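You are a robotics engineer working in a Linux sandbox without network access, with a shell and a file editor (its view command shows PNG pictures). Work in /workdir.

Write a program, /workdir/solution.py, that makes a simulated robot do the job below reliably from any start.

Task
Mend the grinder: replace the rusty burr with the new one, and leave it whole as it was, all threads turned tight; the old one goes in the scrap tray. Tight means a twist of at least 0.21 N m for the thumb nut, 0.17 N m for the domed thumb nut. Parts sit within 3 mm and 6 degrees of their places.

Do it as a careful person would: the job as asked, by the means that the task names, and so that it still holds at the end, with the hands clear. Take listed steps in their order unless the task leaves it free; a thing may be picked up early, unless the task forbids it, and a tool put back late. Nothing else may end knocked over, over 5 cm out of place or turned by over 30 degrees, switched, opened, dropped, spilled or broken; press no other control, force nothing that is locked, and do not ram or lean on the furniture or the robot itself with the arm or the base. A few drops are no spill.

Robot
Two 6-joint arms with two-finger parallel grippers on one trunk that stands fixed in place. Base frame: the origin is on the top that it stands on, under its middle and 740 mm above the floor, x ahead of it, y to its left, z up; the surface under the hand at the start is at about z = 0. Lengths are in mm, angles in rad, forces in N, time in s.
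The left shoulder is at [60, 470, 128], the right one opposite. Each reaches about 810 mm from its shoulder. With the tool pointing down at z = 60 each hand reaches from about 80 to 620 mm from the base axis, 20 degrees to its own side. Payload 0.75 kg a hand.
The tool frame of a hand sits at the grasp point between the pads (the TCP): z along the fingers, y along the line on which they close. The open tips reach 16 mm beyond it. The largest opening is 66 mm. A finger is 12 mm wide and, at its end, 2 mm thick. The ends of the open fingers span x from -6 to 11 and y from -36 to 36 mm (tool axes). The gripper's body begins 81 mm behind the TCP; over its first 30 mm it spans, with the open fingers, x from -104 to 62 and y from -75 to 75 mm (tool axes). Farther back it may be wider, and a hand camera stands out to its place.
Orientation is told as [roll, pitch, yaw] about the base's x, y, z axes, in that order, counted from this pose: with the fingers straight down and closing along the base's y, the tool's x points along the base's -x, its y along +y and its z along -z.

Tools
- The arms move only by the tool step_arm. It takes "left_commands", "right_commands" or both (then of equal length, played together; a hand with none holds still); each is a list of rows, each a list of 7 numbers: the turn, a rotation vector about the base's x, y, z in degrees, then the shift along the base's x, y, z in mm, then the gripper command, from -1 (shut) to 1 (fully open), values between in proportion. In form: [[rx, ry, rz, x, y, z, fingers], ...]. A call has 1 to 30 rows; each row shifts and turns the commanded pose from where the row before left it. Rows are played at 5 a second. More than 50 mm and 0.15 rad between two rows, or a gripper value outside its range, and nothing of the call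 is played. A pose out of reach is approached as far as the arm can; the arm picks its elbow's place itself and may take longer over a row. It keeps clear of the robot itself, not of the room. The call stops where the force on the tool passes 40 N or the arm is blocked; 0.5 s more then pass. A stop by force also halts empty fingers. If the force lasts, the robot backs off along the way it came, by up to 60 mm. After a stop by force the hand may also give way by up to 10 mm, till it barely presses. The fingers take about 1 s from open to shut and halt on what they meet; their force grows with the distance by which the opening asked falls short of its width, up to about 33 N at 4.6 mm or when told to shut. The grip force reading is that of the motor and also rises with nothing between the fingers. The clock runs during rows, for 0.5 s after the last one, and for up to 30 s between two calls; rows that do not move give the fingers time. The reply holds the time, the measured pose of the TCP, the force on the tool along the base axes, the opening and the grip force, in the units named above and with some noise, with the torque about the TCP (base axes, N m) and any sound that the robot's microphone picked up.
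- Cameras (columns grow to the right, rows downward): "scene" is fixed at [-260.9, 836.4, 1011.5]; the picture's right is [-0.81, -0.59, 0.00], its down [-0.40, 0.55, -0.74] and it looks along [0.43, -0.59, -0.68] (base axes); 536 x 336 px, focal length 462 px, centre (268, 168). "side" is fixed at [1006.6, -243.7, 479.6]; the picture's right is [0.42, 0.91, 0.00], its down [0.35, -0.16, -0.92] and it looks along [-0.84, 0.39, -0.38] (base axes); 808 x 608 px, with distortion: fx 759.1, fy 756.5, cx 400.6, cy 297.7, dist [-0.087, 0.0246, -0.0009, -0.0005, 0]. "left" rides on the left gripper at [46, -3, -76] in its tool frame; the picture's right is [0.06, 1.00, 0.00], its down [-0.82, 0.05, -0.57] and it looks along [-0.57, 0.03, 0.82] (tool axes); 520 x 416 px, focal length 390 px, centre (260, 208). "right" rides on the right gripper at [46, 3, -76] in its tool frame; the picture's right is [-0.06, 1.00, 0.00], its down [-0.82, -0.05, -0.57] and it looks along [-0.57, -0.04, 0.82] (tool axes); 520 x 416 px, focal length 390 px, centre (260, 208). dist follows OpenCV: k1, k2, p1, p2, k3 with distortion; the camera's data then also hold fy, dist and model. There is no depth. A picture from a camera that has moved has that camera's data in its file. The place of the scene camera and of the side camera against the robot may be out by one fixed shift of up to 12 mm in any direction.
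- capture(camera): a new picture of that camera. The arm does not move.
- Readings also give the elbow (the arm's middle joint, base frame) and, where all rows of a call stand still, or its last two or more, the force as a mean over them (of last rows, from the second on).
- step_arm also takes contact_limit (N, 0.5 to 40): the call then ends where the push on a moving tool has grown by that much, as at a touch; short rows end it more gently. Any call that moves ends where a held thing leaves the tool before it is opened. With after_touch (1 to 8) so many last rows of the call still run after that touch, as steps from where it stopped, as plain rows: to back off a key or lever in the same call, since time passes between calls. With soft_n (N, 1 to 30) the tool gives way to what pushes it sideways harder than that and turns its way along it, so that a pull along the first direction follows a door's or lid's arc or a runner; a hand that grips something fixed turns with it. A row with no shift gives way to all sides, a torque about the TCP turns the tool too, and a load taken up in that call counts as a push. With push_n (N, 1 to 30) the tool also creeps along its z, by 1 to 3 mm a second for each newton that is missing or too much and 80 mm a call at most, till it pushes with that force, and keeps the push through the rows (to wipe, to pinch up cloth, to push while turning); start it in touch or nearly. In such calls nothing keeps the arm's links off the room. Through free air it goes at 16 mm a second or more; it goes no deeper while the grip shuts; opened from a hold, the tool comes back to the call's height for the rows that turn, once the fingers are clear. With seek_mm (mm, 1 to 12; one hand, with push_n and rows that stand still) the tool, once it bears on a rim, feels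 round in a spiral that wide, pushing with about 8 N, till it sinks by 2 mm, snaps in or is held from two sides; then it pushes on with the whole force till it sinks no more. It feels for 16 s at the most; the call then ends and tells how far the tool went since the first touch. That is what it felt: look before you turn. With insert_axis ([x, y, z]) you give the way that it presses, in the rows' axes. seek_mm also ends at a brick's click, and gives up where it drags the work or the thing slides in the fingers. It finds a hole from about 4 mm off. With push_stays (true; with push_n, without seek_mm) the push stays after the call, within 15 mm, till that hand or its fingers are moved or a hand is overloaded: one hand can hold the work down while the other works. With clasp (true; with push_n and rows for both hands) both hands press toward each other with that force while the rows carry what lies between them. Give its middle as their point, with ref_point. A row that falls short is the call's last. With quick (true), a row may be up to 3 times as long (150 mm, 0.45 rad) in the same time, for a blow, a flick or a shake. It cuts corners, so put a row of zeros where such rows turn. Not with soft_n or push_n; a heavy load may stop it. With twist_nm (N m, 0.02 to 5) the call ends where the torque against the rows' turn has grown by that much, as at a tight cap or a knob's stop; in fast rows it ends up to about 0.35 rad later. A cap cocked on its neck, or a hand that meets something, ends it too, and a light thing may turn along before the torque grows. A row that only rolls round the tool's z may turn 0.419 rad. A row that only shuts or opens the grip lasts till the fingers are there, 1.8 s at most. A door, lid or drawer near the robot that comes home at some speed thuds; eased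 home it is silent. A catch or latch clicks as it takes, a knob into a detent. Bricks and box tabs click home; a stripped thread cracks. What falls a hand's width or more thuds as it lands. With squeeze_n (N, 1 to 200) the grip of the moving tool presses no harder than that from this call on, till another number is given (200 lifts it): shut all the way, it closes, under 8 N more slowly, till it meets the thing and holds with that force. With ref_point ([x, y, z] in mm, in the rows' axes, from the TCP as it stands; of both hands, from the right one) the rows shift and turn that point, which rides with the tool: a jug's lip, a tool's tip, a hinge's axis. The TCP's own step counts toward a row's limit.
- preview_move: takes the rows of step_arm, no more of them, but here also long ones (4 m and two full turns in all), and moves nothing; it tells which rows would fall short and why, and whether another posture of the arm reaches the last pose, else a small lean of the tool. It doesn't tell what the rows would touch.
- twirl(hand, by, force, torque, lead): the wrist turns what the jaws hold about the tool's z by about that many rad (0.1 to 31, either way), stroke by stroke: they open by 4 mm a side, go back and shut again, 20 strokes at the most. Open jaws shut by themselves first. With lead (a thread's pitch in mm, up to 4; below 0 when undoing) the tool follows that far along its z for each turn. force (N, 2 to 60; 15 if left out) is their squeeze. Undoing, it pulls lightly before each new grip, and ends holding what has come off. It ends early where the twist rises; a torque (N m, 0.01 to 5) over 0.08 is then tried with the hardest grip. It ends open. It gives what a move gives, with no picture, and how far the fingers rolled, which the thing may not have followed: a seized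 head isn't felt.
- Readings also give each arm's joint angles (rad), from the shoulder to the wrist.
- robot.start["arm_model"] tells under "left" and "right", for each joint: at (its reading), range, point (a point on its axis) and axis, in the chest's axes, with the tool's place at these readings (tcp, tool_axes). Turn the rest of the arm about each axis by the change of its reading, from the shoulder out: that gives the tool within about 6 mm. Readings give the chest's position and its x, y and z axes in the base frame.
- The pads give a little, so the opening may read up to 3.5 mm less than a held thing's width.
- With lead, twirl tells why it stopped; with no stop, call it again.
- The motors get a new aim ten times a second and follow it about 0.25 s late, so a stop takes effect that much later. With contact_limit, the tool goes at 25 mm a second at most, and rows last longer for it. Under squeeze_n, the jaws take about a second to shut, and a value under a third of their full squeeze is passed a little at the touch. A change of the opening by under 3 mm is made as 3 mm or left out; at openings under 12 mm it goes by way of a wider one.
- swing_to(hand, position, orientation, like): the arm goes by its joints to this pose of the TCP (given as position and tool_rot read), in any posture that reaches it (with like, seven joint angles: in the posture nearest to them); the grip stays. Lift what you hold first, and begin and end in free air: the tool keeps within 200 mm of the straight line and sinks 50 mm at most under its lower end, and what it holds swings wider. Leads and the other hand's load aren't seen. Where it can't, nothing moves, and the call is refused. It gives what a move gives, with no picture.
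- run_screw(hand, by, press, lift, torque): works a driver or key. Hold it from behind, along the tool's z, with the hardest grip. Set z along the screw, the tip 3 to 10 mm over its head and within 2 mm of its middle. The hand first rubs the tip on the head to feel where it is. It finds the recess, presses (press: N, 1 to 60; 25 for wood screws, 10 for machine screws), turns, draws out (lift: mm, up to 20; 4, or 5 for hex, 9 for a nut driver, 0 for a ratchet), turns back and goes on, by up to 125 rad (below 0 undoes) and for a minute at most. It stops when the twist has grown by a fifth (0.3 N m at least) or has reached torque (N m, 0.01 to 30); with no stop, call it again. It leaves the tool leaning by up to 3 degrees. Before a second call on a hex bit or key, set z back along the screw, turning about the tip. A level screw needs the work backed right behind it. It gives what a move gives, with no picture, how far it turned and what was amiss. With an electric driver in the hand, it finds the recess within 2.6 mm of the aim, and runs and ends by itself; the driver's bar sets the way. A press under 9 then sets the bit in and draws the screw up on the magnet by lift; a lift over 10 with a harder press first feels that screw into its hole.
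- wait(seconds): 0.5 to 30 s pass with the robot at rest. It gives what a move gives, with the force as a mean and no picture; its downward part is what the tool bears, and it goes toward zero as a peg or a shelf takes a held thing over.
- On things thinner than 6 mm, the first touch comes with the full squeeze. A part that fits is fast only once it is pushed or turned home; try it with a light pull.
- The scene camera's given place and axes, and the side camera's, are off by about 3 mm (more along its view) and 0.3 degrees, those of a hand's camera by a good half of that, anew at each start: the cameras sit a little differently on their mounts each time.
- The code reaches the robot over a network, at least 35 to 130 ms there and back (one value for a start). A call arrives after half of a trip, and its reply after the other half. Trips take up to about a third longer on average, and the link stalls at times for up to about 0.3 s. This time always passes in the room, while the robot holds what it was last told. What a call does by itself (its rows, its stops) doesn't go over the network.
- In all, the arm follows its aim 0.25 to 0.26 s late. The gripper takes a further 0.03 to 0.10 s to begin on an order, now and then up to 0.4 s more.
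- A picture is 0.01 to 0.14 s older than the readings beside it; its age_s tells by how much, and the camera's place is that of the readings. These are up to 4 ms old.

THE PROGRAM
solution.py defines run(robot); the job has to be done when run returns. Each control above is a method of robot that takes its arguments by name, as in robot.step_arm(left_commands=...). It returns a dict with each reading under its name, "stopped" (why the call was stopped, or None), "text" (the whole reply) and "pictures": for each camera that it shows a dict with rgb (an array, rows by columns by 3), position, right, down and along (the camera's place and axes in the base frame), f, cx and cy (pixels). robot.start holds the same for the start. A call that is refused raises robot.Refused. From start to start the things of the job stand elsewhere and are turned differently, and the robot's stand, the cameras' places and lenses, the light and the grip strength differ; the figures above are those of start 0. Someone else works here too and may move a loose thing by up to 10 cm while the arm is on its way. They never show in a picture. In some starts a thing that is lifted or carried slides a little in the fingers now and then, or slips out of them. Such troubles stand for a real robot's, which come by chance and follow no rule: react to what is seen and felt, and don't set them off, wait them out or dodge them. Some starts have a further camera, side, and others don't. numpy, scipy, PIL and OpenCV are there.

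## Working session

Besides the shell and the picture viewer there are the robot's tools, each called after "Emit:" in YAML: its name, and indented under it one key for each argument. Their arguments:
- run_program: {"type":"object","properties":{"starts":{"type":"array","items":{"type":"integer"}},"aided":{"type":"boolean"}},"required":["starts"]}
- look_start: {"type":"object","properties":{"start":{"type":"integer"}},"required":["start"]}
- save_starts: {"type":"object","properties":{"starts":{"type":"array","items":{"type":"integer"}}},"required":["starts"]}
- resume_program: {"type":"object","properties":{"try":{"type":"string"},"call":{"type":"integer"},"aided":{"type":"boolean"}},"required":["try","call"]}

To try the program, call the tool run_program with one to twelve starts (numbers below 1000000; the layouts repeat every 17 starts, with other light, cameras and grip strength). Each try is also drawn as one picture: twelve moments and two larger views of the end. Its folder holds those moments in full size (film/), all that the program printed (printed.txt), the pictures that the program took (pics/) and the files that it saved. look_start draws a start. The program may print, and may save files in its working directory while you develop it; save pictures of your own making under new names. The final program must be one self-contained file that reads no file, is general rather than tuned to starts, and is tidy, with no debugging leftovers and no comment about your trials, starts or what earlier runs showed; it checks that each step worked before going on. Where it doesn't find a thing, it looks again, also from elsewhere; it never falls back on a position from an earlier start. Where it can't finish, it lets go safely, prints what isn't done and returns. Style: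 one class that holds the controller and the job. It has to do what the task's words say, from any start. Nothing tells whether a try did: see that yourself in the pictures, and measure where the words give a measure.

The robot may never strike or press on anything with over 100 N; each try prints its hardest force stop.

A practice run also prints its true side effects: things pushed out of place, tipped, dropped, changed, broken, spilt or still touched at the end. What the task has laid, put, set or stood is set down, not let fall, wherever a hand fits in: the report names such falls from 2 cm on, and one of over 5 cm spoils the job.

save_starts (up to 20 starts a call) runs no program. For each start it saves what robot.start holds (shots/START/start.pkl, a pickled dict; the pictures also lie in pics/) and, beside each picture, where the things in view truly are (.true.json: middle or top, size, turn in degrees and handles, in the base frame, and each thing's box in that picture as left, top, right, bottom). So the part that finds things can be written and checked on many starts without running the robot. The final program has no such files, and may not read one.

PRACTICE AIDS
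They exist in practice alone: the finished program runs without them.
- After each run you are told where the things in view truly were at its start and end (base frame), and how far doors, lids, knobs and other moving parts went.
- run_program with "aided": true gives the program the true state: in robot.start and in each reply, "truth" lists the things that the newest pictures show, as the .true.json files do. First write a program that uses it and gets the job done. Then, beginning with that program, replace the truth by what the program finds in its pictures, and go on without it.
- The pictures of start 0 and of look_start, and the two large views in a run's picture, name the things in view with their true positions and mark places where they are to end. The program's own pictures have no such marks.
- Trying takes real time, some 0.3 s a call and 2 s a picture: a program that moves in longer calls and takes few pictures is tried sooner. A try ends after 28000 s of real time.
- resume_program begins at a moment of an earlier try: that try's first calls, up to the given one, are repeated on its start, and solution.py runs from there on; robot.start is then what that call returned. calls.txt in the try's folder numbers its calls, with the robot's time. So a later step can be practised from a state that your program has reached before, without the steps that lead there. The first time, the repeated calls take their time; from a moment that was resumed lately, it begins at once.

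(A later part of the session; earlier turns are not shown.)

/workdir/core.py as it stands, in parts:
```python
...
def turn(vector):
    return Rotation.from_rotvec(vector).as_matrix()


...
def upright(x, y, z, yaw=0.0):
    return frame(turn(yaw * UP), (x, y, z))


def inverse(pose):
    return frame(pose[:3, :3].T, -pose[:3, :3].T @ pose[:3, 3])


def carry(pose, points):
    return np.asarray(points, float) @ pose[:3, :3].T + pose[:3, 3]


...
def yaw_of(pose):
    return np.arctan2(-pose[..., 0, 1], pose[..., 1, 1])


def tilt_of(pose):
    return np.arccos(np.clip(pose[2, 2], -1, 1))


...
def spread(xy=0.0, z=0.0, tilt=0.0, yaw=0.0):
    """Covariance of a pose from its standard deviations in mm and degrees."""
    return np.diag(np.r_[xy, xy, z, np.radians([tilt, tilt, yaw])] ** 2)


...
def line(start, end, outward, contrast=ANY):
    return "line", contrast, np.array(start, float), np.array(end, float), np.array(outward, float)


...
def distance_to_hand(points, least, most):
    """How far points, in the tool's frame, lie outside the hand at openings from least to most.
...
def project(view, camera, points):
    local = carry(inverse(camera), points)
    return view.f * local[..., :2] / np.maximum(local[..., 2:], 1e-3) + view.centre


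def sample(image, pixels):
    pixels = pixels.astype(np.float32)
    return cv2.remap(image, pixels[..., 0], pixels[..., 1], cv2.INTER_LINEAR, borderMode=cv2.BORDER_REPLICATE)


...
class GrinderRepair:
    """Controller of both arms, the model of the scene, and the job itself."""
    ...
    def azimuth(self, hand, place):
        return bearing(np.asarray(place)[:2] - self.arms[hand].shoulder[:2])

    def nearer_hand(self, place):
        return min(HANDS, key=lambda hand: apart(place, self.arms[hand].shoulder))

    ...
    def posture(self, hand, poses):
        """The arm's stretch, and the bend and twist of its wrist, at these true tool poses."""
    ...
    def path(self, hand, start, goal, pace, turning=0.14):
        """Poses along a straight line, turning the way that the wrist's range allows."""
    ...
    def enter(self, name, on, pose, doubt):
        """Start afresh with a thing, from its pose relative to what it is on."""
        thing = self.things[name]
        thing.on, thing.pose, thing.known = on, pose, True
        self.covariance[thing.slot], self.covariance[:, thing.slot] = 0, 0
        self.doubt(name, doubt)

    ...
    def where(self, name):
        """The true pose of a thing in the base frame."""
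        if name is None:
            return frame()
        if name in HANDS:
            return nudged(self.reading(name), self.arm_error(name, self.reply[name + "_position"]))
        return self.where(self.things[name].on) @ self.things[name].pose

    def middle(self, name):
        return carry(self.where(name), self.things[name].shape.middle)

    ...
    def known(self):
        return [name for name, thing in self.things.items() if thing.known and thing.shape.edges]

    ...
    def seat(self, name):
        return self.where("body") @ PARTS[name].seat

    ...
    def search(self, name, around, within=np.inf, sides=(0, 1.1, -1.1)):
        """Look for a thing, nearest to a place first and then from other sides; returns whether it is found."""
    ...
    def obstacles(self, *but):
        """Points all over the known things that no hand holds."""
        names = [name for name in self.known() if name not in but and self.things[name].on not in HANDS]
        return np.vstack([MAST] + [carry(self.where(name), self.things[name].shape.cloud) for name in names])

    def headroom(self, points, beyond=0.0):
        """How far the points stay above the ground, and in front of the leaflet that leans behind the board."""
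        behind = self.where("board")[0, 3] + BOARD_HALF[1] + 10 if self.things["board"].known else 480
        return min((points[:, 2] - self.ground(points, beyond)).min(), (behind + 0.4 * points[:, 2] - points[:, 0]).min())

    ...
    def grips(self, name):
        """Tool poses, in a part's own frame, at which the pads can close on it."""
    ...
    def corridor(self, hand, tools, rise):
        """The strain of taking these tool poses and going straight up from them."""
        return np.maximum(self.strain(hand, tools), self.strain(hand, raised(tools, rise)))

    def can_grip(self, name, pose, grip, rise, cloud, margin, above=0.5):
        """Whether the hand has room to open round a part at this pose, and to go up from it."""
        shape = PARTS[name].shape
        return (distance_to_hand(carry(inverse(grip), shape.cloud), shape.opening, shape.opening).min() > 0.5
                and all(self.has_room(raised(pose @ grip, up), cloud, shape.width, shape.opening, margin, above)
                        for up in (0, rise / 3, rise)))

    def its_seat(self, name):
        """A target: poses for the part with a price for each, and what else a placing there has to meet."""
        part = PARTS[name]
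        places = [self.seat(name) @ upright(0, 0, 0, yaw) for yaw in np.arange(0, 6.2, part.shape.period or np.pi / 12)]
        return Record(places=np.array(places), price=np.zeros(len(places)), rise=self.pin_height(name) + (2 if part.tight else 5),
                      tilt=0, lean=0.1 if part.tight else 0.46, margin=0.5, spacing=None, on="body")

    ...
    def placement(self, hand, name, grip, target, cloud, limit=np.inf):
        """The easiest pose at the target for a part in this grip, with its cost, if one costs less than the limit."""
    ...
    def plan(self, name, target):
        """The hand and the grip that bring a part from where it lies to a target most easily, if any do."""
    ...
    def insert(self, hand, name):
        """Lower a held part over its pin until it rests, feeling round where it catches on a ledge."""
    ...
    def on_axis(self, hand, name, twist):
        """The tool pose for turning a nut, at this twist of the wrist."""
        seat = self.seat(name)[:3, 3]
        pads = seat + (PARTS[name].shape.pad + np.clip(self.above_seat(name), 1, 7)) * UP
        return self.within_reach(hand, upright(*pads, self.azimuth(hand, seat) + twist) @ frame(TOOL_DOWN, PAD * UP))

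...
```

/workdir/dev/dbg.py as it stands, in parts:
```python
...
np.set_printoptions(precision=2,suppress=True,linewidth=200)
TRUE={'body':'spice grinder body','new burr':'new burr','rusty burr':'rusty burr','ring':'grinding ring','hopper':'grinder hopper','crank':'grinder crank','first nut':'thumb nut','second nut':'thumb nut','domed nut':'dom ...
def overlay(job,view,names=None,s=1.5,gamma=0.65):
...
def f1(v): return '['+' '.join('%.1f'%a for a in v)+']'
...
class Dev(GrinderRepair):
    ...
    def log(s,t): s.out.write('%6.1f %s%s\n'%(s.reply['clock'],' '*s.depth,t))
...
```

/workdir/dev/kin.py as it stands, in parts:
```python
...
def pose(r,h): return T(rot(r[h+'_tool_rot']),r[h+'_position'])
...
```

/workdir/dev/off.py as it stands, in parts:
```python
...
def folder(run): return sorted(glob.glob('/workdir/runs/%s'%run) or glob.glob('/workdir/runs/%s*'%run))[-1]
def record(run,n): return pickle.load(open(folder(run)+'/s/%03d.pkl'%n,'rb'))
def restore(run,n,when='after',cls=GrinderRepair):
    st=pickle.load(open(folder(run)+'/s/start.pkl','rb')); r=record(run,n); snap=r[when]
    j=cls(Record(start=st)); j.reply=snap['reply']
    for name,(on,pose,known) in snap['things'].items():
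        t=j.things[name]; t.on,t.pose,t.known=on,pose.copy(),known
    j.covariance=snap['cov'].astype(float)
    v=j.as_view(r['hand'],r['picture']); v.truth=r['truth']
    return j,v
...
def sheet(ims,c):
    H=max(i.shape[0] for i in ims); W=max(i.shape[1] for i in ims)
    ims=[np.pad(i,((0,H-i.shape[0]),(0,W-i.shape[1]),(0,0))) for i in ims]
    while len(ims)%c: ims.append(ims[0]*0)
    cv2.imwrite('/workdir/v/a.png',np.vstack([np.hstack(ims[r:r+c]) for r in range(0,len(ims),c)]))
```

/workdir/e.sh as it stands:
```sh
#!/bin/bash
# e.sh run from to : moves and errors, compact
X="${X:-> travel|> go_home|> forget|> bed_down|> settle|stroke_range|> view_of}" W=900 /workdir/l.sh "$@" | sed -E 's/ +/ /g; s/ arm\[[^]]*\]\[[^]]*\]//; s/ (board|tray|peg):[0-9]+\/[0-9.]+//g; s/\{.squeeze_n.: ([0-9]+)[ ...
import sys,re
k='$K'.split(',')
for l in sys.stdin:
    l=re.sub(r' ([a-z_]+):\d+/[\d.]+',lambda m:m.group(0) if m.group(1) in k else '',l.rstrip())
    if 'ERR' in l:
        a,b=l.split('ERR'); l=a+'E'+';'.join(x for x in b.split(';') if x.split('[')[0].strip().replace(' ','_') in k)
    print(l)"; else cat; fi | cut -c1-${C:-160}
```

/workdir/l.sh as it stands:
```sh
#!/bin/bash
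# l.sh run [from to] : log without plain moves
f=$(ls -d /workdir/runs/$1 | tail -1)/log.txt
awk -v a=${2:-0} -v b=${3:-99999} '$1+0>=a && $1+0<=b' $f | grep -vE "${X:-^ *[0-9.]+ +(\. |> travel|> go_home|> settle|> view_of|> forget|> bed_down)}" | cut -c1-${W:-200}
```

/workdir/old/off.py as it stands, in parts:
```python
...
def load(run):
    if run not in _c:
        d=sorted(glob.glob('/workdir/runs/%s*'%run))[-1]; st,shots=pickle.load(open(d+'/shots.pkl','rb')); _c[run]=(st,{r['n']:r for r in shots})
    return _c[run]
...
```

```bash
cd /workdir && python3 dev/land.py 017; K=body,second_nut C=150 ./e.sh 017_start3 395 466 | cut -c1-140
```

```text
0 500 295 q3 1.69 out 400 rms [1.16 0.76 1.8 ] [0, 1, 3, 6, 9, 11, 13, 14]
500 540 399 q3 1.24 out 475 rms [1.43 0.89 2.3 ] [0, 1, 2, 3, 4, 5, 6, 9, 11, 13, 14]
540 560 273 q3 1.06 out 500 rms [1.48 0.67 2.77] [0, 1, 2, 3, 4, 5, 9, 11, 13, 14]
560 570 80 q3 0.95 out 508 rms [1.34 0.65 2.14] [0, 1, 3, 5, 9, 11, 13, 14]
570 578 5 q3 0.85 out 498 rms [1.07 0.48 2.79] [3, 9, 14]
 395.6 . l5 [386.5 14.3 141.9] y-115 l1 F[1.1 -3.1 1.2] T0.02 w37.0
 398.6 . l12 [386.2 12.6 140.3] y-117 l1 F[6.8 -10.4 3.5] T0.01 w37.0 miss[-0.9 -0.4 1.3][-0.0 -0.0 0.1]
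 399.6 . l1 [386.4 12.3 140.3] y-117 l1 F[9.2 -13.4 6.3] T-0.01 w26.6 sq200
 401.1 . l5 [387.4 12.8 140.4] y-33 l1 F[6.6 -9.7 4.5] T-0.05 w26.6
 402.9 . l5 [386.6 12.8 138.8] y-115 l1 F[2.2 -3.8 -0.5] T-0.01 w36.6
 404.0 . l1 [386.9 13.2 138.9] y-116 l1 F[-1.1 1.5 -0.6] T-0.03 w25.6 sq200
 405.6 . l5 [386.3 13.2 138.9] y-32 l1 F[10.5 -16.1 8.5] T0.00 w25.1
 407.4 . l5 [387.0 13.1 141.6] y-115 l1 F[8.4 -12.3 3.9] T0.00 w37.1
 410.3 . l12 [387.4 13.9 138.0] y-117 l1 F[-7.3 10.4 -5.4] T0.01 w37.1 miss[0.3 0.9 -1.0][0.1 0.2 0.0]
 411.3 . l1 [387.7 14.0 138.3] y-117 l1 F[-3.7 5.2 -0.3] T0.03 w25.0 sq200
 412.9 . l5 [386.0 13.7 138.6] y-33 l1 F[7.8 -13.4 7.3] T-0.03 w25.0
 414.6 . l5 [387.1 13.2 142.5] y-115 l1 F[-8.6 12.8 -5.5] T-0.02 w37.0
 417.6 . l12 [387.9 13.6 139.3] y-117 l1 F[-5.1 7.4 -3.0] T0.02 w37.0 miss[0.8 0.6 0.3][-0.1 -0.0 0.0]
 418.7 . l1 [387.5 13.9 142.3] y-117 l1 F[-12.5 18.6 -5.1] T-0.01 w25.4 sq200
 420.3 . l5 [386.6 13.4 142.2] y-33 l1 F[10.0 -15.3 10.9] T0.00 w25.1
 422.1 . l5 [387.1 13.7 142.4] y-115 l1 F[-8.8 11.9 -5.5] T0.00 w37.1
 422.1 #49 l body:63/0.90 second_nut:135/0.75 E body[1.5 -2.6 -0.0] y-1.2; second nut[0.9 -1.9 -0.3] t0/0
 425.3 . l12 [386.8 12.6 140.0] y-117 l1 F[-4.7 7.6 -3.5] T-0.03 w37.1 miss[0.0 -0.4 0.8][-0.2 0.0 -0.0]
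 426.3 . l1 [387.4 14.0 142.5] y-117 l1 F[-8.8 13.0 -3.1] T-0.02 w25.2 sq200
 428.1 . l5 [386.5 13.5 142.4] y-33 l1 F[-1.0 0.1 -0.4] T-0.06 w25.1
 429.8 . l5 [386.2 13.8 146.0] y-116 l1 F[-8.9 13.9 -5.2] T0.00 w37.1
 432.8 . l12 [388.2 14.3 139.3] y-117 l1 F[7.7 -12.3 5.1] T0.02 w37.1 miss[1.4 1.3 -0.1][0.1 0.1 -0.1]
 435.9 . l12 [386.5 13.6 138.9] y-117 l1 F[-7.2 11.4 -5.5] T-0.01 w37.1 miss[-0.3 0.6 -0.5][0.0 -0.1 0.0]
 437.0 . l1 [387.2 13.9 141.4] y-117 l1 F[-9.2 14.7 -3.0] T-0.03 w25.2 sq200
 438.6 . l5 [386.2 13.5 141.2] y-33 l1 F[7.2 -11.4 8.4] T0.00 w25.0
 440.4 . l5 [387.0 12.6 147.6] y-116 l2 F[0.1 -0.2 1.1] T0.08 w37.0
 443.6 . l12 [387.9 13.9 144.0] y-117 l1 F[-9.5 12.9 -6.8] T0.00 w37.0 miss[1.1 0.9 4.3][-0.2 -0.1 0.1]
 446.6 . l12 [387.3 12.5 136.7] y-117 l1 F[3.4 -5.1 0.7] T-0.03 w37.0 miss[0.5 -0.5 -3.0][0.2 0.1 -0.1]
 449.6 . l12 [386.1 13.8 136.6] y-117 l1 F[-4.8 7.3 -4.1] T0.00 w37.0 miss[-0.7 0.8 -3.1][0.3 0.2 -0.1]
 452.5 . l12 [386.4 11.7 150.4] y-117 l2 F[-11.3 18.0 -6.0] T-0.04 w37.0 miss[-0.4 -1.3 10.7][-0.7 -0.3 0.2]
 455.6 . l12 [386.3 13.3 133.2] y-117 l0 F[-5.9 9.0 -4.5] T0.01 w37.0 miss[-0.5 0.3 -6.5][0.4 0.4 -0.0]
 458.6 . l12 [386.9 13.1 135.8] y-117 l1 F[-1.7 0.9 -2.3] T0.03 w37.0 miss[0.1 0.1 -3.9][0.2 0.1 -0.1]
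 461.5 . l12 [387.5 13.2 145.8] y-117 l2 F[7.3 -9.8 4.4] T0.02 w37.0 miss[0.7 0.2 6.1][-0.4 -0.3 0.1]
 464.5 . l12 [385.8 13.0 141.0] y-117 l1 F[-9.5 11.7 -5.4] T0.01 w37.0 miss[-1.0 0.0 1.3][-0.0 0.1 -0.1]
 464.5 !! SETBACK the hand doesn't come to rest where it should
 464.5 > recover()
 464.5 > put_away(left)
 464.5 > lower_away(left)
 464.5 > back_off(left)
 465.3 . l1 [385.7 13.1 143.2] y-117 l1 F[-8.8 12.8 -5.7] T0.02 w37.0
 466.0 . l1 [385.8 13.1 143.3] y-117 l1 F[-8.9 12.3 -5.8] T-0.01 w37.0
```

```bash
cd /workdir && cat > /tmp/lean.py <<'E'
import sys; sys.path.insert(0,'/workdir/dev')
from off import *
L=[(303,-10,-91),(397,36,-82),(343,104,-133),(366,74,-75),(366,54,-76),(340,92,-95),(347,145,-139),(354,105,-80),(316,49,-86),(298,31,-51),(322,-34,-88),(263,46,-94),(299,48,-107),(370,167,-99),(350,41,-133),(334,-35,-68),(313,27,-93)]
for i,(x,y,a) in enumerate(L):
    st=pickle.load(open('/workdir/shots/%d/start.pkl'%i,'rb')); j=GrinderRepair(Record(start=st))
    j.enter('body',None,upright(x,y,90,np.radians(a)),spread()); o=[]
    for n in('domed nut','first nut','second nut'):
        h=j.nearer_hand(j.seat(n)[:3,3]); r=[]
        for S in(900,595,585,578):
            core.LONGEST_STRETCH=S; p=j.on_axis(h,n,0); r.append(j.posture(h,p).stretch if S==900 else 180-np.degrees(tilt_of(p)))
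        o.append('%s %.0f: %.1f %.1f %.1f'%(h[0],*r))
    print(i,' | '.join(o))
E
python3 /tmp/lean.py; K=body,second_nut C=150 ./e.sh 017_start1 520 580 | cut -c1-130
```

```text
0 r 581: 0.0 0.0 1.5 | l 526: 0.0 0.0 0.0 | r 510: 0.0 0.0 0.0
1 l 608: 4.0 7.0 9.0 | l 538: 0.0 0.0 0.0 | r 600: 1.5 4.5 6.5
2 l 531: 0.0 0.0 0.0 | l 503: 0.0 0.0 0.0 | l 522: 0.0 0.0 0.0
3 l 564: 0.0 0.0 0.0 | l 490: 0.0 0.0 0.0 | l 599: 1.5 4.0 6.0
4 l 578: 0.0 0.0 0.0 | l 504: 0.0 0.0 0.0 | r 601: 2.0 5.0 7.0
5 l 537: 0.0 0.0 0.0 | l 474: 0.0 0.0 0.0 | l 561: 0.0 0.0 0.0
6 l 505: 0.0 0.0 0.0 | l 487: 0.0 0.0 0.0 | l 486: 0.0 0.0 0.0
7 l 536: 0.0 0.0 0.0 | l 465: 0.0 0.0 0.0 | l 566: 0.0 0.0 0.0
8 l 557: 0.0 0.0 0.0 | l 485: 0.0 0.0 0.0 | r 566: 0.0 0.0 0.0
9 l 563: 0.0 0.0 0.0 | l 485: 0.0 0.0 0.0 | r 571: 0.0 0.0 0.0
10 r 571: 0.0 0.0 0.0 | l 553: 0.0 0.0 0.0 | r 503: 0.0 0.0 0.0
11 l 537: 0.0 0.0 0.0 | l 466: 0.0 0.0 0.0 | r 537: 0.0 0.0 0.0
12 l 550: 0.0 0.0 0.0 | l 491: 0.0 0.0 0.0 | r 549: 0.0 0.0 0.0
13 l 505: 0.0 0.0 0.0 | l 452: 0.0 0.0 0.0 | l 518: 0.0 0.0 0.0
14 l 579: 0.0 0.0 0.5 | l 549: 0.0 0.0 0.0 | r 566: 0.0 0.0 0.0
15 r 576: 0.0 0.0 0.0 | l 553: 0.0 0.0 0.0 | r 524: 0.0 0.0 0.0
16 l 572: 0.0 0.0 0.0 | l 504: 0.0 0.0 0.0 | r 543: 0.0 0.0 0.0
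 520.3 . r13 [409.0 -29.2 139.7] y44 l2 F[9.0 11.2 5.6] T0.02 w37.0 miss[0.9 0.0 0.7][0.1 -0.2 -0.2]
 520.3 #50 r body:146/0.61 second_nut:140/0.79 E body[4.3 -1.4 0.0] y0.2; second nut[4.4 -1.7 0.5] t0/0
 523.6 . r12 [407.7 -31.5 136.8] y44 l2 F[-9.4 -11.1 -5.2] T0.00 w37.0 miss[-0.4 -2.3 -2.1][-0.3 0.3 -0.1]
 526.6 . r12 [407.4 -29.9 135.5] y44 l2 F[-2.2 -3.9 -3.5] T-0.01 w37.0 miss[-0.7 -0.6 -3.4][-0.2 0.2 -0.0]
 529.6 . r12 [407.6 -28.0 134.0] y44 l2 F[3.1 4.3 -1.0] T0.03 w37.0 miss[-0.4 1.3 -4.9][-0.1 0.3 -0.1]
 532.8 . r12 [407.8 -29.6 132.4] y44 l2 F[3.5 4.1 -1.3] T-0.07 w37.0 miss[-0.3 -0.3 -6.5][-0.3 0.3 0.0]
 535.8 . r12 [406.4 -29.9 141.7] y44 l2 F[-8.5 -11.0 -7.1] T0.01 w37.0 miss[-1.6 -0.6 2.8][-0.1 -0.1 -0.1]
 538.8 . r12 [408.8 -29.8 142.7] y44 l2 F[-9.8 -12.6 -6.6] T-0.03 w37.0 miss[0.7 -0.6 3.8][0.1 -0.3 -0.1]
 541.8 . r12 [408.3 -30.9 141.0] y44 l2 F[-8.7 -11.8 -6.6] T-0.02 w37.0 miss[0.2 -1.7 2.1][-0.1 -0.1 0.0]
 542.9 . r1 [407.2 -29.6 141.2] y44 l2 F[0.0 2.3 -1.2] T-0.07 w26.2 sq200
 544.7 . r6 [409.6 -30.1 141.7] y148 l3 F[14.7 18.1 10.2] T-0.01 w25.8
 546.7 . r6 [408.7 -29.9 147.5] y46 l3 F[-3.9 -5.2 -1.3] T-0.03 w37.0
 549.7 . r12 [408.0 -27.9 140.1] y44 l2 F[0.8 0.6 -0.5] T0.01 w37.0 miss[-0.0 1.4 1.2][-0.0 0.0 -0.0]
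 552.7 . r12 [408.2 -28.5 137.0] y44 l2 F[11.3 14.5 5.1] T-0.03 w37.0 miss[0.1 0.8 -1.9][0.0 0.2 -0.1]
 555.7 . r12 [408.4 -30.4 144.2] y44 l2 F[-12.1 -15.7 -6.3] T0.00 w37.0 miss[0.3 -1.2 5.3][0.4 -0.3 -0.1]
 558.6 . r12 [409.0 -29.2 139.5] y44 l2 F[1.2 3.1 0.2] T0.00 w37.0 miss[0.9 0.0 0.6][-0.0 -0.1 -0.0]
 559.8 . r1 [408.6 -28.9 139.5] y44 l2 F[8.6 11.5 3.6] T0.05 w25.2 sq200
 561.6 . r6 [408.5 -28.7 139.3] y148 l2 F[10.1 14.7 9.3] T-0.04 w25.0
 563.7 . r6 [407.9 -29.4 139.3] y46 l2 F[-7.6 -9.5 -3.7] T0.02 w37.0
 564.7 . r1 [407.8 -29.2 139.4] y45 l2 F[-9.7 -11.8 -1.9] T0.04 w26.7 sq200
 566.5 . r6 [410.4 -29.7 139.6] y149 l2 F[14.2 15.5 10.6] T-0.03 w25.4
 568.5 . r6 [408.7 -29.9 147.7] y46 l3 F[-7.9 -9.4 -3.0] T0.01 w37.4
 571.5 . r12 [408.5 -30.0 129.9] y44 l1 F[14.2 19.4 5.1] T0.00 w37.4 miss[0.4 -0.8 -9.0][-0.5 0.6 -0.2]
 574.5 . r12 [407.9 -29.4 139.7] y44 l2 F[7.2 7.9 3.4] T0.01 w37.4 miss[-0.2 -0.1 0.8][0.1 -0.2 0.1]
 575.5 . r1 [407.6 -29.5 139.9] y44 l2 F[-13.6 -15.7 -8.1] T0.00 w26.9 sq200
 577.4 . r6 [409.2 -29.5 140.0] y149 l2 F[2.6 2.7 0.1] T-0.08 w26.9
 579.5 . r6 [407.8 -29.4 143.3] y45 l2 F[1.4 0.9 -0.7] T0.05 w37.0
 579.5 #51 r body:146/0.61 second_nut:136/0.81 E body[4.3 -1.4 0.0] y0.2; second nut[4.4 -1.7 -0.3] t0/0
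```

```bash
cd /workdir && cat > dev/land.py <<'E'
import sys,re; sys.path.insert(0,'/workdir/dev')
from off import *
rows=[]
for d in sorted(sum([glob.glob('/workdir/runs/%s_*'%a) for a in sys.argv[1:]],[])):
    st=pickle.load(open(d+'/s/start.pkl','rb')); j=GrinderRepair(Record(start=st)); last=None; settling=False
    for l in open(d+'/log.txt'):
        m=re.search(r'#(\d+) ([lr]) ',l)
        if m:
            r=pickle.load(open(d+'/s/%03d.pkl'%int(m.group(1)),'rb')); h=r['hand']; j.reply=r['before']['reply']; j.things[h].pose=r['before']['things'][h][1]
            last=(h[0],j.posture(h,j.where(h)).stretch,j.reply[h+'_joint angles'][3],j.azimuth(h,j.where(h)[:3,3]),j.where(h)[:3,3])
        m=re.search(r'\. ([lr])(\d+) \[(.*?)\].* F\[(.*?)\].* w([\d.]+) +miss\[(.*?)\]',l)
        if m and last and m.group(1)==last[0] and int(m.group(2))<=13 and 33<float(m.group(5))<38:
            p=np.array(m.group(3).split(),float); miss=np.array(m.group(6).split(),float)@turn(last[3]*UP); F=np.array(m.group(4).split(),float)
            if np.linalg.norm(p-last[4])<8: rows.append((last[1],last[2],*miss,np.hypot(*F[:2]),int(d.split('start')[-1])))
R=np.array(rows)
for a,b in((0,500),(500,540),(540,560),(560,570),(570,578),(578,584),(584,590),(590,596),(596,620)):
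    s=R[(R[:,0]>=a)&(R[:,0]<b)]
    if len(s): print(a,b,len(s),'q3 %.2f'%s[:,1].mean(),'F %.0f'%s[:,5].mean(),'mean',s[:,2:5].mean(0),'rms',np.sqrt((s[:,2:5]**2).mean(0)),sorted(set(s[:,6].astype(int).tolist())))
E
python3 dev/land.py 017 016 014
```

```text
Traceback (most recent call last):
  File "/workdir/dev/land.py", line 5, in <module>
    st=pickle.load(open(d+'/s/start.pkl','rb')); j=GrinderRepair(Record(start=st)); last=None; settling=False
                   ~~~~^^^^^^^^^^^^^^^^^^^^^^^
FileNotFoundError: [Errno 2] No such file or directory: '/workdir/runs/016_start0/s/start.pkl'
```

```bash
cd /workdir && python3 dev/land.py 017; python3 dev/land.py 014; df -h /workdir | tail -1; du -sh runs
```

```text
0 500 132 q3 1.54 F 4 mean [-0.4   0.06  0.59] rms [1.01 0.9  1.77] [1, 3, 6, 9, 11, 13, 14]
500 540 176 q3 1.26 F 4 mean [-0.31  0.12  0.41] rms [1.   1.08 1.66] [0, 1, 2, 3, 4, 5, 6, 9, 11, 13, 14]
540 560 69 q3 1.07 F 5 mean [-0.    0.05  0.24] rms [0.82 0.74 1.45] [0, 1, 2, 3, 5, 9, 11, 14]
560 570 75 q3 0.94 F 6 mean [-0.31  0.19  0.26] rms [0.68 0.63 1.68] [1, 3, 4, 5, 9, 14]
570 578 42 q3 0.85 F 7 mean [-0.12  0.05  0.26] rms [0.52 0.68 1.97] [0, 1, 4, 5, 9, 14, 15]
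578 584 10 q3 0.78 F 13 mean [ 0.21  0.48 -0.61] rms [0.69 0.63 1.8 ] [0, 14]
584 590 17 q3 0.71 F 8 mean [ 0.05 -0.5   0.53] rms [0.74 1.55 3.43] [1, 9]
590 596 170 q3 0.59 F 11 mean [-0.09 -0.02  0.8 ] rms [0.68 0.67 3.31] [0, 1, 3, 4, 5, 9, 14, 15]
596 620 1 q3 0.53 F 4 mean [-0.69  0.91  1.7 ] rms [0.69 0.91 1.7 ] [1]
0 500 34 q3 1.46 F 3 mean [-0.04  0.04  0.38] rms [0.55 1.19 1.62] [5, 6, 7, 9, 10]
500 540 155 q3 1.23 F 4 mean [-0.06 -0.   -0.1 ] rms [0.68 0.78 1.23] [2, 5, 6, 9, 11, 13, 15]
540 560 104 q3 1.03 F 6 mean [-0.05  0.02  0.03] rms [0.69 0.81 1.45] [5, 6, 7, 9, 10, 11]
560 570 63 q3 0.97 F 8 mean [ 0.25 -0.05  0.71] rms [1.68 0.95 3.22] [5, 7, 9, 10]
570 578 1 q3 0.84 F 2 mean [0.05 0.09 3.  ] rms [0.05 0.09 3.  ] [10]
578 584 9 q3 0.76 F 7 mean [ 0.14 -0.26  0.34] rms [0.96 0.79 2.32] [0, 7, 9]
584 590 8 q3 0.68 F 8 mean [-0.38  0.22 -0.86] rms [0.7  1.16 2.26] [3]
590 596 47 q3 0.59 F 11 mean [-0.06 -0.09  1.46] rms [1.01 1.21 4.51] [0, 1, 3]
596 620 2 q3 0.54 F 16 mean [ 1.25 -0.14  1.05] rms [1.54 0.6  3.51] [3]
/dev/vda        252G  9.9G   72G  13% /
7.1G	runs
```

```bash
cd /workdir && grep -lE "left the|leaves the|has left" runs/*/log.txt | while read f; do echo "$f: $(grep -E 'left the|leaves the|has left' $f | head -3 | sed -E 's/ +/ /g' | cut -c1-170 | tr '\n' '|')"; done; for f in runs/01[0-7]_*/log.txt; do echo -n "$(echo $f | cut -d/ -f2 | sed 's/_start/s/'):$(grep -c '> set_down\|> insert\|> catch_thread' $f) "; done
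```

```text
runs/011_start1/log.txt:  229.4 . l15 [383.8 18.6 206.7] y29 l9 F[4.7 -5.3 3.4] T-0.02 w0.0 ['stopped in row 12 (left hand): the held thing left the tool; the commanded pose is now the measured o| 229.4 !! SETBACK stopped in row 12 (left hand): the held thing left the tool; the commanded pose is now the measured one|
runs/011_start11/log.txt:  457.4 . r8 [259.5 -20.7 165.3] y135 l1 F[0.1 -0.1 -0.2] T0.03 w7.2 ['stopped in row 6 (right hand): the held thing left the tool; the commanded pose is now the measured | 457.4 !! SETBACK stopped in row 6 (right hand): the held thing left the tool; the commanded pose is now the measured one|
runs/011_start13/log.txt:  909.2 . r12 [316.3 -141.8 60.7] y54 l1 F[-2.5 -2.6 -0.3] T-0.02 w0.0 ['stopped in row 6 (right hand): the held thing left the tool; the commanded pose is now the measure| 909.2 !! SETBACK stopped in row 6 (right hand): the held thing left the tool; the commanded pose is now the measured one|1782.4 . l9 [390.3 236.3 154.0] y-139 l12 F[-4.2 3.4 -1.4] T-0.02 w0.0 ['stopped in row 9 (left hand): the held thing left the tool; the commanded pose is now the measure|
runs/011_start2/log.txt:  203.6 . l35 [302.7 49.7 173.5] y3 l1 F[0.2 1.6 2.7] T-0.01 w0.0 ['stopped in row 11 (left hand): the held thing left the tool; the commanded pose is now the measured one| 203.6 !! SETBACK stopped in row 11 (left hand): the held thing left the tool; the commanded pose is now the measured one| 573.3 . l8 [297.6 54.5 165.5] y-85 l2 F[1.7 -1.2 1.4] T-0.01 w11.4 ['stopped in row 8 (left hand): the held thing left the tool; the commanded pose is now the measured o|
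runs/014_start0/log.txt:  164.6 . r9 [307.4 -10.6 206.3] y-142 l1 F[-7.0 -14.1 -7.3] T0.03 w8.3 ['stopped in row 6 (right hand): the held thing left the tool; the commanded pose is now the measur| 164.6 !! SETBACK stopped in row 6 (right hand): the held thing left the tool; the commanded pose is now the measured one|
runs/014_start11/log.txt:  278.7 . r9 [257.6 -23.6 157.4] y138 l1 F[0.7 1.4 0.5] T0.00 w0.0 ['stopped in row 6 (right hand): the held thing left the tool; the commanded pose is now the measured on| 278.7 !! SETBACK stopped in row 6 (right hand): the held thing left the tool; the commanded pose is now the measured one|
runs/014_start15/log.txt:  248.0 . r9 [351.2 -99.1 158.1] y164 l1 F[-2.1 -2.1 -0.2] T0.02 w0.0 ['stopped in row 4 (right hand): the held thing left the tool; the commanded pose is now the measured| 248.0 !! SETBACK stopped in row 4 (right hand): the held thing left the tool; the commanded pose is now the measured one|
runs/014_start3/log.txt:  466.2 . l9 [373.4 11.4 150.5] y-33 l1 F[-4.0 7.2 -3.2] T-0.02 w0.0 ['stopped in row 5 (left hand): the held thing left the tool; the commanded pose is now the measured o| 466.2 !! SETBACK stopped in row 5 (left hand): the held thing left the tool; the commanded pose is now the measured one|
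runs/014_start9/log.txt:  617.9 . l47 [306.9 19.4 194.1] y141 l2 F[6.0 -9.4 -0.8] T0.00 w0.0 {'twist_nm': 0.14} ['stopped in row 17 (left hand): the held thing left the tool; the commanded pose i| 617.9 !! SETBACK stopped in row 17 (left hand): the held thing left the tool; the commanded pose is now the measured one|
runs/017_start2/log.txt:  509.1 fix_aim [-0.4 -0.3 0.6] T-0.01 ["left joints allow a turn about the tool's z of: [2.618, -3.316]", 'stopped in row 5 (left hand): the held thing left the tool; the| 509.1 !! SETBACK stopped in row 5 (left hand): the held thing left the tool; the commanded pose is now the measured one|
010s0:0 010s1:0 010s10:0 010s11:0 010s13:0 010s14:0 010s15:0 010s2:0 010s4:0 010s5:0 010s6:0 010s9:0 011s0:4 011s1:0 011s11:11 011s13:15 011s2:2 011s5:13 014s0:0 014s1:0 014s10:2 014s11:2 014s13:2 014s15:2 014s2:1 014s3:0 014s5:6 014s6:2 014s7:2 014s9:6 017s0:18 017s1:14 017s11:14 017s13:15 017s14:16 017s15:0 017s2:2 017s3:11 017s4:6 017s5:2 017s6:14 017s9:14 
```

```bash
cd /workdir && for a in "011_start13 893 910" "011_start13 1765 1783" "011_start2 192 204" "011_start1 218 230"; do echo "== $a"; X=zzzz W=150 ./l.sh $a | sed -E 's/ +/ /g; s/ arm\[[^]]*\]\[[^]]*\].*ERR/ E/' | cut -c1-120 | tail -8; done
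```

```text
== 011_start13 893 910
 909.2 . r12 [316.3 -141.8 60.7] y54 l1 F[-2.5 -2.6 -0.3] T-0.02 w0.0 ['stopped in row 6 (right hand): the held thing le
 909.2 !! SETBACK stopped in row 6 (right hand): the held thing left the tool; the commanded pose is now the measured on
 909.2 > recover()
 909.2 > put_away(right)
 909.2 > lower_away(right)
 909.2 > forget(rusty burr)
 909.2 > back_off(right)
 910.0 . r1 [317.9 -139.0 63.6] y54 l1 F[-2.4 -3.7 -2.3] T-0.03 w0.0 
== 011_start13 1765 1783
1779.1 < sink = False
1779.1 > screw_on(left, first nut)
1779.1 > stroke_range(left, first nut)
1779.1 < stroke_range = (-2.75,2.75)
1779.1 #283 l E body[-0.7 -5.8 -0.0] y0
1782.4 . l9 [390.3 236.3 154.0] y-139 l12 F[-4.2 3.4 -1.4] T-0.02 w0.0 ['stopped in row 9 (left hand): the held thing le
1782.4 !! SETBACK stopped in row 9 (left hand): the held thing left the tool; the commanded pose is now the measured one
1782.4 END steps 11 clock 1782 calls 1443 pics 283 wall 4116 cpu 142
== 011_start2 192 204
 199.5 #28 l E bo
 203.6 . l35 [302.7 49.7 173.5] y3 l1 F[0.2 1.6 2.7] T-0.01 w0.0 ['stopped in row 11 (left hand): the held thing left th
 203.6 !! SETBACK stopped in row 11 (left hand): the held thing left the tool; the commanded pose is now the measured on
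 203.6 > recover()
 203.6 > put_away(left)
 203.6 > lower_away(left)
 203.6 > forget(domed nut)
 203.6 > back_off(left)
== 011_start1 218 230
 224.2 . l1 [384.1 15.6 197.7] y147 l8 F[-8.6 13.2 -6.3] T0.05 w34.2 
 225.6 . l1 [384.7 15.6 197.9] y147 l8 F[8.6 -12.6 12.6] T0.00 w23.7 {'squeeze_n': 18.0} 
 229.4 . l15 [383.8 18.6 206.7] y29 l9 F[4.7 -5.3 3.4] T-0.02 w0.0 ['stopped in row 12 (left hand): the held thing left 
 229.4 !! SETBACK stopped in row 12 (left hand): the held thing left the tool; the commanded pose is now the measured on
 229.4 > recover()
 229.4 > put_away(left)
 229.4 > lower_away(left)
 229.4 > back_off(left)
```

```bash
cd /workdir && cat > /tmp/h.py <<'E'
import sys; sys.path.insert(0,'/workdir/dev')
from off import *
def rectify(run,n,z=40,R=32,s=7):
    j,v=restore(run,n); g=(np.arange(2*R*s)+.5)/s-R
    P=np.stack([*np.meshgrid(g,-g),np.full((len(g),)*2,z)],-1)
    px=project(v,j.where(v.hand+' camera'),carry(j.where('hopper'),P.reshape(-1,3))).reshape(len(g),len(g),2)
    im=(255*(sample(v.rgb,px)[:,:,::-1]/255.)**.65).astype(np.uint8).copy()
    for y in(-2,2): cv2.line(im,(0,(R+y)*s),(25,(R+y)*s),(0,255,0))
    return im
sheet([rectify('017_start14',147),rectify('017_start14',162),cv2.resize(cv2.imread('runs/017_start14/o/147.jpg'),(560,448))],3)
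E
python3 /tmp/h.py
```

```text
(no output)
```

View /workdir/v/a.png

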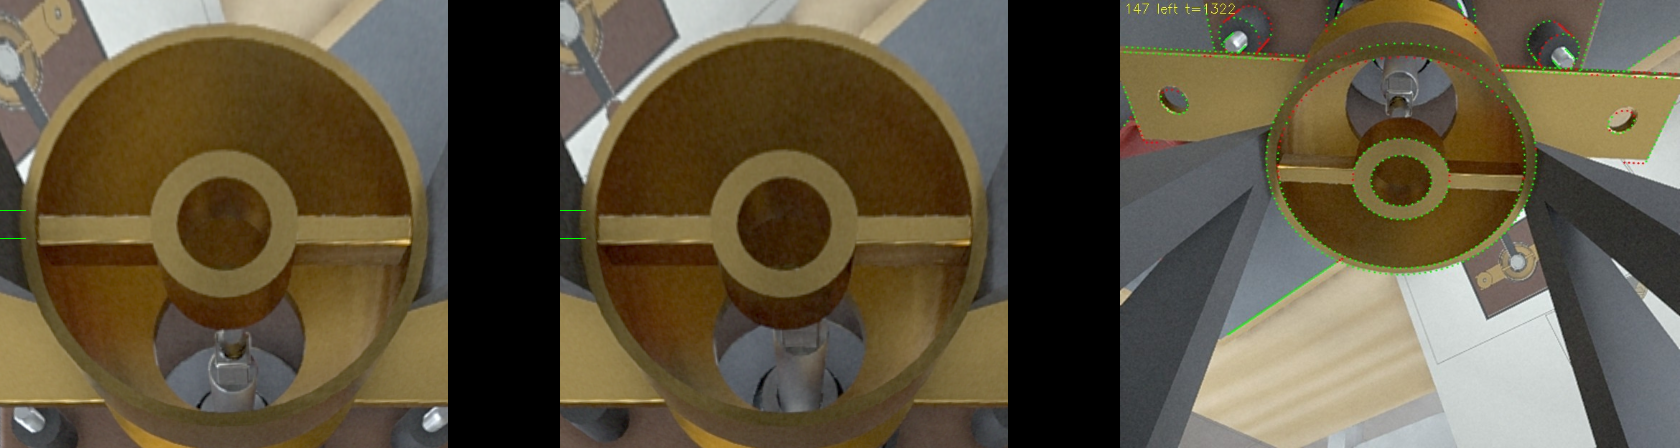

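```bash
cd /workdir && cat > /tmp/c.py <<'E'
import sys; sys.path.insert(0,'/workdir/dev')
from off import *
j,v=restore('017_start0',295)
n='crank'; pose=j.where(n); print(f1(pose[:3,3]),np.degrees([yaw_of(pose),tilt_of(pose)]),'body',f1(j.where('body')[:3,3]),np.degrees(yaw_of(j.where('body'))),'board',f1(j.where('board')[:3,3]))
for k in j.known(): print(k,j.things[k].on,f1(j.middle(k)))
g=j.grips(n); cloud=j.obstacles(n); t=j.its_seat(n)
for h in HANDS:
    c=j.corridor(h,pose@g,20)
    for i in np.argsort(c)[:14]:
        if c[i]<np.inf:
            tool=pose@g[i]; s=PARTS[n].shape
            print(h,'%.1f'%c[i],'yaw %.0f lean %.0f'%(np.degrees(yaw_of(tool)),180-np.degrees(tilt_of(tool))),j.can_grip(n,pose,g[i],20,cloud,.5),'self %.1f'%distance_to_hand(carry(inverse(g[i]),s.cloud),s.opening,s.opening).min(),j.corridor(h,t.places@g[i],t.rise), j.placement(h,n,g[i],t,cloud) is not None)
E
python3 /tmp/c.py
```

```text
[447.0 -128.6 12.0] [-0.82  1.09] body [299.7 -12.8 90.0] -93.55478155769077 board [333.7 63.2 12.0]
board None [333.7 63.2 12.0]
peg None [259.2 255.7 16.1]
tray None [338.5 -183.6 21.6]
body None [299.7 -12.8 92.0]
rusty burr tray [340.5 -181.9 31.4]
new burr body [299.4 -13.2 103.0]
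ring body [298.8 -13.2 99.7]
hopper body [299.7 -12.4 130.2]
first nut body [303.7 51.1 122.4]
second nut body [296.7 -77.2 122.3]
crank None [446.9 -163.1 30.0]
domed nut None [251.2 -208.4 22.2]
left 12.1 yaw -91 lean 55 False self 7.7 [inf] False
left 12.1 yaw -91 lean 50 False self 7.7 [inf] False
left 14.1 yaw 89 lean 50 False self 7.7 [inf] False
left 14.1 yaw 89 lean 55 False self 7.7 [inf] False
left 14.4 yaw 89 lean 45 False self 7.7 [inf] False
right 0.6 yaw -1 lean 1 False self -0.5 [5.44] False
right 1.1 yaw -1 lean 4 False self -0.4 [inf] False
right 1.6 yaw 89 lean 1 False self 7.7 [3.09] True
right 1.6 yaw -1 lean 6 False self -0.4 [5.01] False
right 1.9 yaw -1 lean 9 False self -0.3 [inf] False
right 2.3 yaw 89 lean 5 False self 7.7 [3.31] True
right 2.5 yaw 89 lean 5 False self 7.7 [4.66] True
right 2.8 yaw -1 lean 14 False self -0.3 [inf] False
right 2.9 yaw 179 lean 1 False self -0.5 [2.73] False
right 3.0 yaw -1 lean 11 False self -0.3 [5.07] False
right 3.1 yaw 89 lean 10 False self 7.7 [3.61] True
right 3.4 yaw 179 lean 4 False self -0.4 [inf] False
right 3.7 yaw -1 lean 19 False self -0.2 [inf] False
right 3.7 yaw -91 lean 1 False self 7.7 [4.04] True
```

```bash
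cd /workdir && tail -12 runs/017_start0/log.txt | cut -c1-200; cat > /tmp/c.py <<'E'
import sys; sys.path.insert(0,'/workdir/dev')
from off import *
j,v=restore('017_start0',295)
c=pickle.load(open(glob.glob('runs/017_start0/ckpt_13*')[0],'rb'))
for n,(on,pose,known) in c['things'].items(): t=j.things[n]; t.on,t.pose,t.known=on,pose,known
j.reply=c['reply']
n='crank'; pose=j.where(n); print(f1(pose[:3,3]),np.degrees([yaw_of(pose),tilt_of(pose)]),'body',f1(j.where('body')[:3,3]),np.degrees(yaw_of(j.where('body'))),'board',f1(j.where('board')[:3,3]))
print(j.plan(n,j.its_seat(n)))
g=j.grips(n); cloud=j.obstacles(n); t=j.its_seat(n); print(len(t.places))
for h in HANDS[1:]:
    c=j.corridor(h,pose@g,20)
    for i in np.argsort(c)[:9]:
        if c[i]<np.inf:
            tool=pose@g[i]; s=PARTS[n].shape
            print(h,'%.1f'%c[i],'yaw %.0f lean %.0f'%(np.degrees(yaw_of(tool)),180-np.degrees(tilt_of(tool))),j.can_grip(n,pose,g[i],20,cloud,.5),j.corridor(h,t.places@g[i],t.rise), j.placement(h,n,g[i],t,cloud) is not None, j.headroom(carry(tool,[(x, side * (36 / 2 + 2), FINGER_TIP) for x, side in product((-1.9, 8.2), (-1, 1))])), j.headroom(carry(tool,PALM_POINTS)))
E
python3 /tmp/c.py
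```

```text
2220.5 > back_off(right)
2221.3  . r1 [297.6 -77.2 141.0] y-167 l0 F[0.6 -1.2 -0.1] T0.07 w26.8 
2222.3  . r1 [297.2 -76.8 141.1] y-167 l0 F[0.0 0.7 -0.1] T0.00 w36.9 
2225.1  . r11 [296.8 -75.5 154.3] y-167 l0 F[-1.4 -2.7 -2.5] T-0.02 w36.9  miss[-0.8 1.7 -1.7][-0.1 0.3 0.1]
2227.7  . r10 [297.9 -73.8 202.8] y-167 l0 F[-1.2 -2.5 -3.1] T0.03 w36.9  miss[0.3 3.4 -2.2][-0.2 0.3 0.1]
2228.5 . r1 [297.9 -73.8 202.9] y-167 l0 F[-0.5 -0.7 -1.6] T-0.01 w36.9 
2228.5 ==== step 13 call 1135 wall 4615 cpu 103: put on the crank
2228.5 > bring(crank, _)
2228.5  plan crank 0.0s: none
2228.5  plan crank 0.0s: none
2228.5  !! SETBACK no grip brings the crank to its place
2228.5 END steps 13 clock 2228 calls 1135 pics 295 wall 4615 cpu 103
[447.0 -128.6 12.0] [-0.82  1.09] body [299.7 -12.8 90.0] -93.55478155769077 board [333.7 63.2 12.0]
None
1
right 0.6 yaw -1 lean 1 False [5.44] False 1.7972577323675978 -21.587545235114817
right 1.1 yaw -1 lean 4 False [inf] False 1.9428330941225553 -9.645436334367218
right 1.6 yaw 89 lean 1 False [3.09] True 1.5610772033665548 -1.7540647778487255
right 1.6 yaw -1 lean 6 False [5.01] False 1.7944405820121716 -32.6233643068914
right 1.9 yaw -1 lean 9 False [inf] False 1.9231348258788827 2.8042176769804428
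right 2.3 yaw 89 lean 5 False [3.31] True 1.5551214590450755 -0.9989542407952285
right 2.5 yaw 89 lean 5 False [4.66] True 1.5518339589918497 -5.563466570081346
right 2.8 yaw -1 lean 14 False [inf] False 1.9195098905310246 15.66330663554561
right 2.9 yaw 179 lean 1 False [2.73] False 1.791613729696472 21.00234052966789
```

```bash
cd /workdir && cat > /tmp/c.py <<'E'
import sys; sys.path.insert(0,'/workdir/dev')
from off import *
for s in (6,9,11,13,14):
    run='017_start%d'%s; N=len(glob.glob(folder(run)+'/s/[0-9]*.pkl')); o=[]
    L=open(folder(run)+'/log.txt').read(); import re
    a=int(re.search(r'#(\d+)',L[L.index('==== step 14'):]).group(1))
    for n in list(range(a,N+1)):
        r=record(run,n); T={t['name']:t for t in r['truth'] or ()}
        p=r['after']['things']['crank'][1]
        if 'grinder crank' in T and 'spice grinder body' in T: o.append('%.1f/%d,t%d'%(np.degrees(yaw_of(p)),T['grinder crank']['yaw']-T['spice grinder body']['yaw'],T['grinder crank']['tilt']))
    print(s,' '.join(o))
print(T['grinder crank'])
E
python3 /tmp/c.py; for s in 0 1 2 3 4 5 6 9 11 13 14; do python3 - $s <<'E'
import sys,re
import numpy as np
L=open('/workdir/runs/017_start%s/log.txt'%sys.argv[1]).read().split('> unscrew')[1:]; o=[]
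for b in L:
    b=b.split('< unscrew')[0].split('SETBACK')[0]; m=re.search(r'stroke_range = \((.*?),(.*?)\)',b); w=(float(m.group(2))-float(m.group(1)))/2/np.pi; n=0; last=0; r=''
    for l in b.split('\n'):
        if 'squeeze_n' in l: n+=1
        if 'comes_free = False' in l: last=n*w
        if 'comes_free = True' in l: r='%.1f'%(n*w)
    o.append('%s %.1f..%s'%(b[1:4],last,r))
print(sys.argv[1],o)
E
done
```

```text
6 0.7/0,t6 0.7/0,t6 0.7/0,t6 0.7/0,t6 0.7/0,t6 0.6/0,t6 0.6/0,t6 0.6/0,t6 0.6/0,t6 0.6/0,t6 0.6/0,t6 0.6/0,t6 0.6/0,t6 0.6/-4,t2 0.6/-5,t0 0.6/-5,t0 -3.7/-5,t0 -4.2/-5,t0 -4.1/-5,t0
9 -0.4/0,t6 -0.4/0,t6 -0.4/0,t6 -0.4/0,t6 -0.4/0,t6 -0.3/0,t6 -0.3/0,t6 -0.2/0,t6 -0.2/0,t6 -0.1/0,t6 -0.1/0,t6 -0.1/0,t6 -0.0/-1,t5 -0.0/-5,t2 -0.0/-6,t0 -4.4/-6,t0 -4.8/-6,t0 -4.9/-6,t0
11 0.8/0,t6 0.8/0,t6 0.8/0,t6 0.8/0,t6 0.8/0,t6 0.5/0,t6 0.4/0,t6 0.3/0,t6 0.3/0,t6 0.2/0,t6 0.2/0,t6 0.2/0,t6 0.2/-1,t5 0.2/-4,t2 0.2/-4,t0 -2.9/-4,t0 -2.9/-4,t0 -2.9/-4,t0
13 0.9/0,t6 0.9/0,t6 0.9/0,t6 0.9/0,t6 0.9/0,t6 1.0/0,t6 1.0/0,t6 1.0/0,t6 0.9/0,t6 0.9/0,t6 0.9/0,t6 0.9/0,t6 0.8/0,t5 0.8/-4,t2 0.8/-4,t0 0.7/-4,t0 -2.3/-4,t0 -2.6/-4,t0 -2.6/-4,t0
14 0.9/-1,t6 0.9/-1,t6 0.9/-1,t6 0.9/-1,t6 0.9/-1,t6 0.8/-1,t6 0.8/-1,t6 0.8/0,t6 0.4/0,t6 0.3/0,t6 0.2/0,t6 0.2/0,t6 0.2/0,t6 0.2/-4,t2 0.2/-5,t0 0.2/-5,t0 -3.4/-5,t0 -4.4/-5,t0 -4.4/-5,t0
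{'name': 'grinder crank', 'centre': [308.0, 77.0, 172.0], 'size': [22.0, 92.0, 36.0], 'yaw': -138.0, 'tilt': 0, 'foot_top_z': [154.0, 190.0]}
0 ['dom 5.3..6.1', 'sec 5.8..6.1', 'fir 5.9..6.1']
1 ['dom 5.7..6.1', 'sec 6.1..6.4', 'fir 5.8..6.1']
2 ['dom 5.3..6.1', 'sec 5.6..']
3 ['dom 5.3..6.1', 'sec 0.0..', 'sec 3.5..', 'sec 0.9..1.2', 'fir 5.8..6.1']
4 ['dom 6.1..7.0', 'sec 5.3..', 'sec 0.4..0.8', 'fir 5.8..6.1']
5 ['dom 5.3..6.1', 'sec 4.7..']
6 ['dom 5.3..6.1', 'sec 5.8..6.1', 'fir 6.1..6.4']
9 ['dom 5.3..6.1', 'sec 6.1..6.4', 'fir 5.8..6.1']
11 ['dom 5.3..6.1', 'sec 5.9..6.1', 'fir 5.8..6.1']
13 ['dom 5.3..6.1', 'sec 6.1..6.3', 'fir 5.8..6.1']
14 ['dom 5.3..6.1', 'sec 5.9..6.1', 'fir 6.1..6.4']
```

```bash
cd /workdir && for s in 0 1 6 9 11 13 14; do python3 - $s <<'E'
import sys,re
L=open('/workdir/runs/017_start%s/log.txt'%sys.argv[1]).read().split('> tighten')[1:]
for b in L:
    b0=b.split('< tighten')[0]; res=b.split('< tighten')[1][3:8].strip() if '< tighten' in b else '?'
    T=[(m.group(1),m.group(2),m.group(3)) for m in re.finditer(r'\. [lr](\d+) .* y(-?\d+) .* T(-?[\d.]+) w',b0)]
    print(sys.argv[1],b0.split(',')[1][1:4],res[:1],' '.join('%d'%round(100*float(t)) if n=='2' else '|' for n,y,t in T).replace('| ','|'))
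E
done
```

```text
0 fir T ||||||-1 3 3 10 26 25 27 33 29 |
0 sec F ||||7 5 7 5 7 4 10 7 6 3 3 6
0 sec T |||||||29 35 28 |
1 fir T ||||||||17 18 0 0 -1 6 7 13 22 27 30 32 |
1 sec ? |||||
6 fir T |||||||5 15 15 32 38 43 |
6 sec T ||30 9 4 3 10 11 8 15 17 22 30 36 |
6 dom T 2 |||29 33 32 |
9 fir T ||||27 21 20 25 14 13 6 -7 2 12 24 33 37 |
9 sec T |||||20 23 28 29 36 |
9 dom T ||||31 36 32 |
11 fir T |||||||37 33 44 |
11 sec T ||15 10 9 9 -5 -1 8 24 36 39 |
11 dom T ||||||20 28 26 33 |
13 fir T |||||||26 23 20 10 -1 -3 1 14 22 32 45 |
13 sec T ||32 31 33 |
13 dom T -3 |28 31 39 |
14 fir T ||3 3 10 4 12 15 17 23 28 37 |
14 sec T |||24 25 29 35 |
14 dom T -2 |26 39 33 |
```

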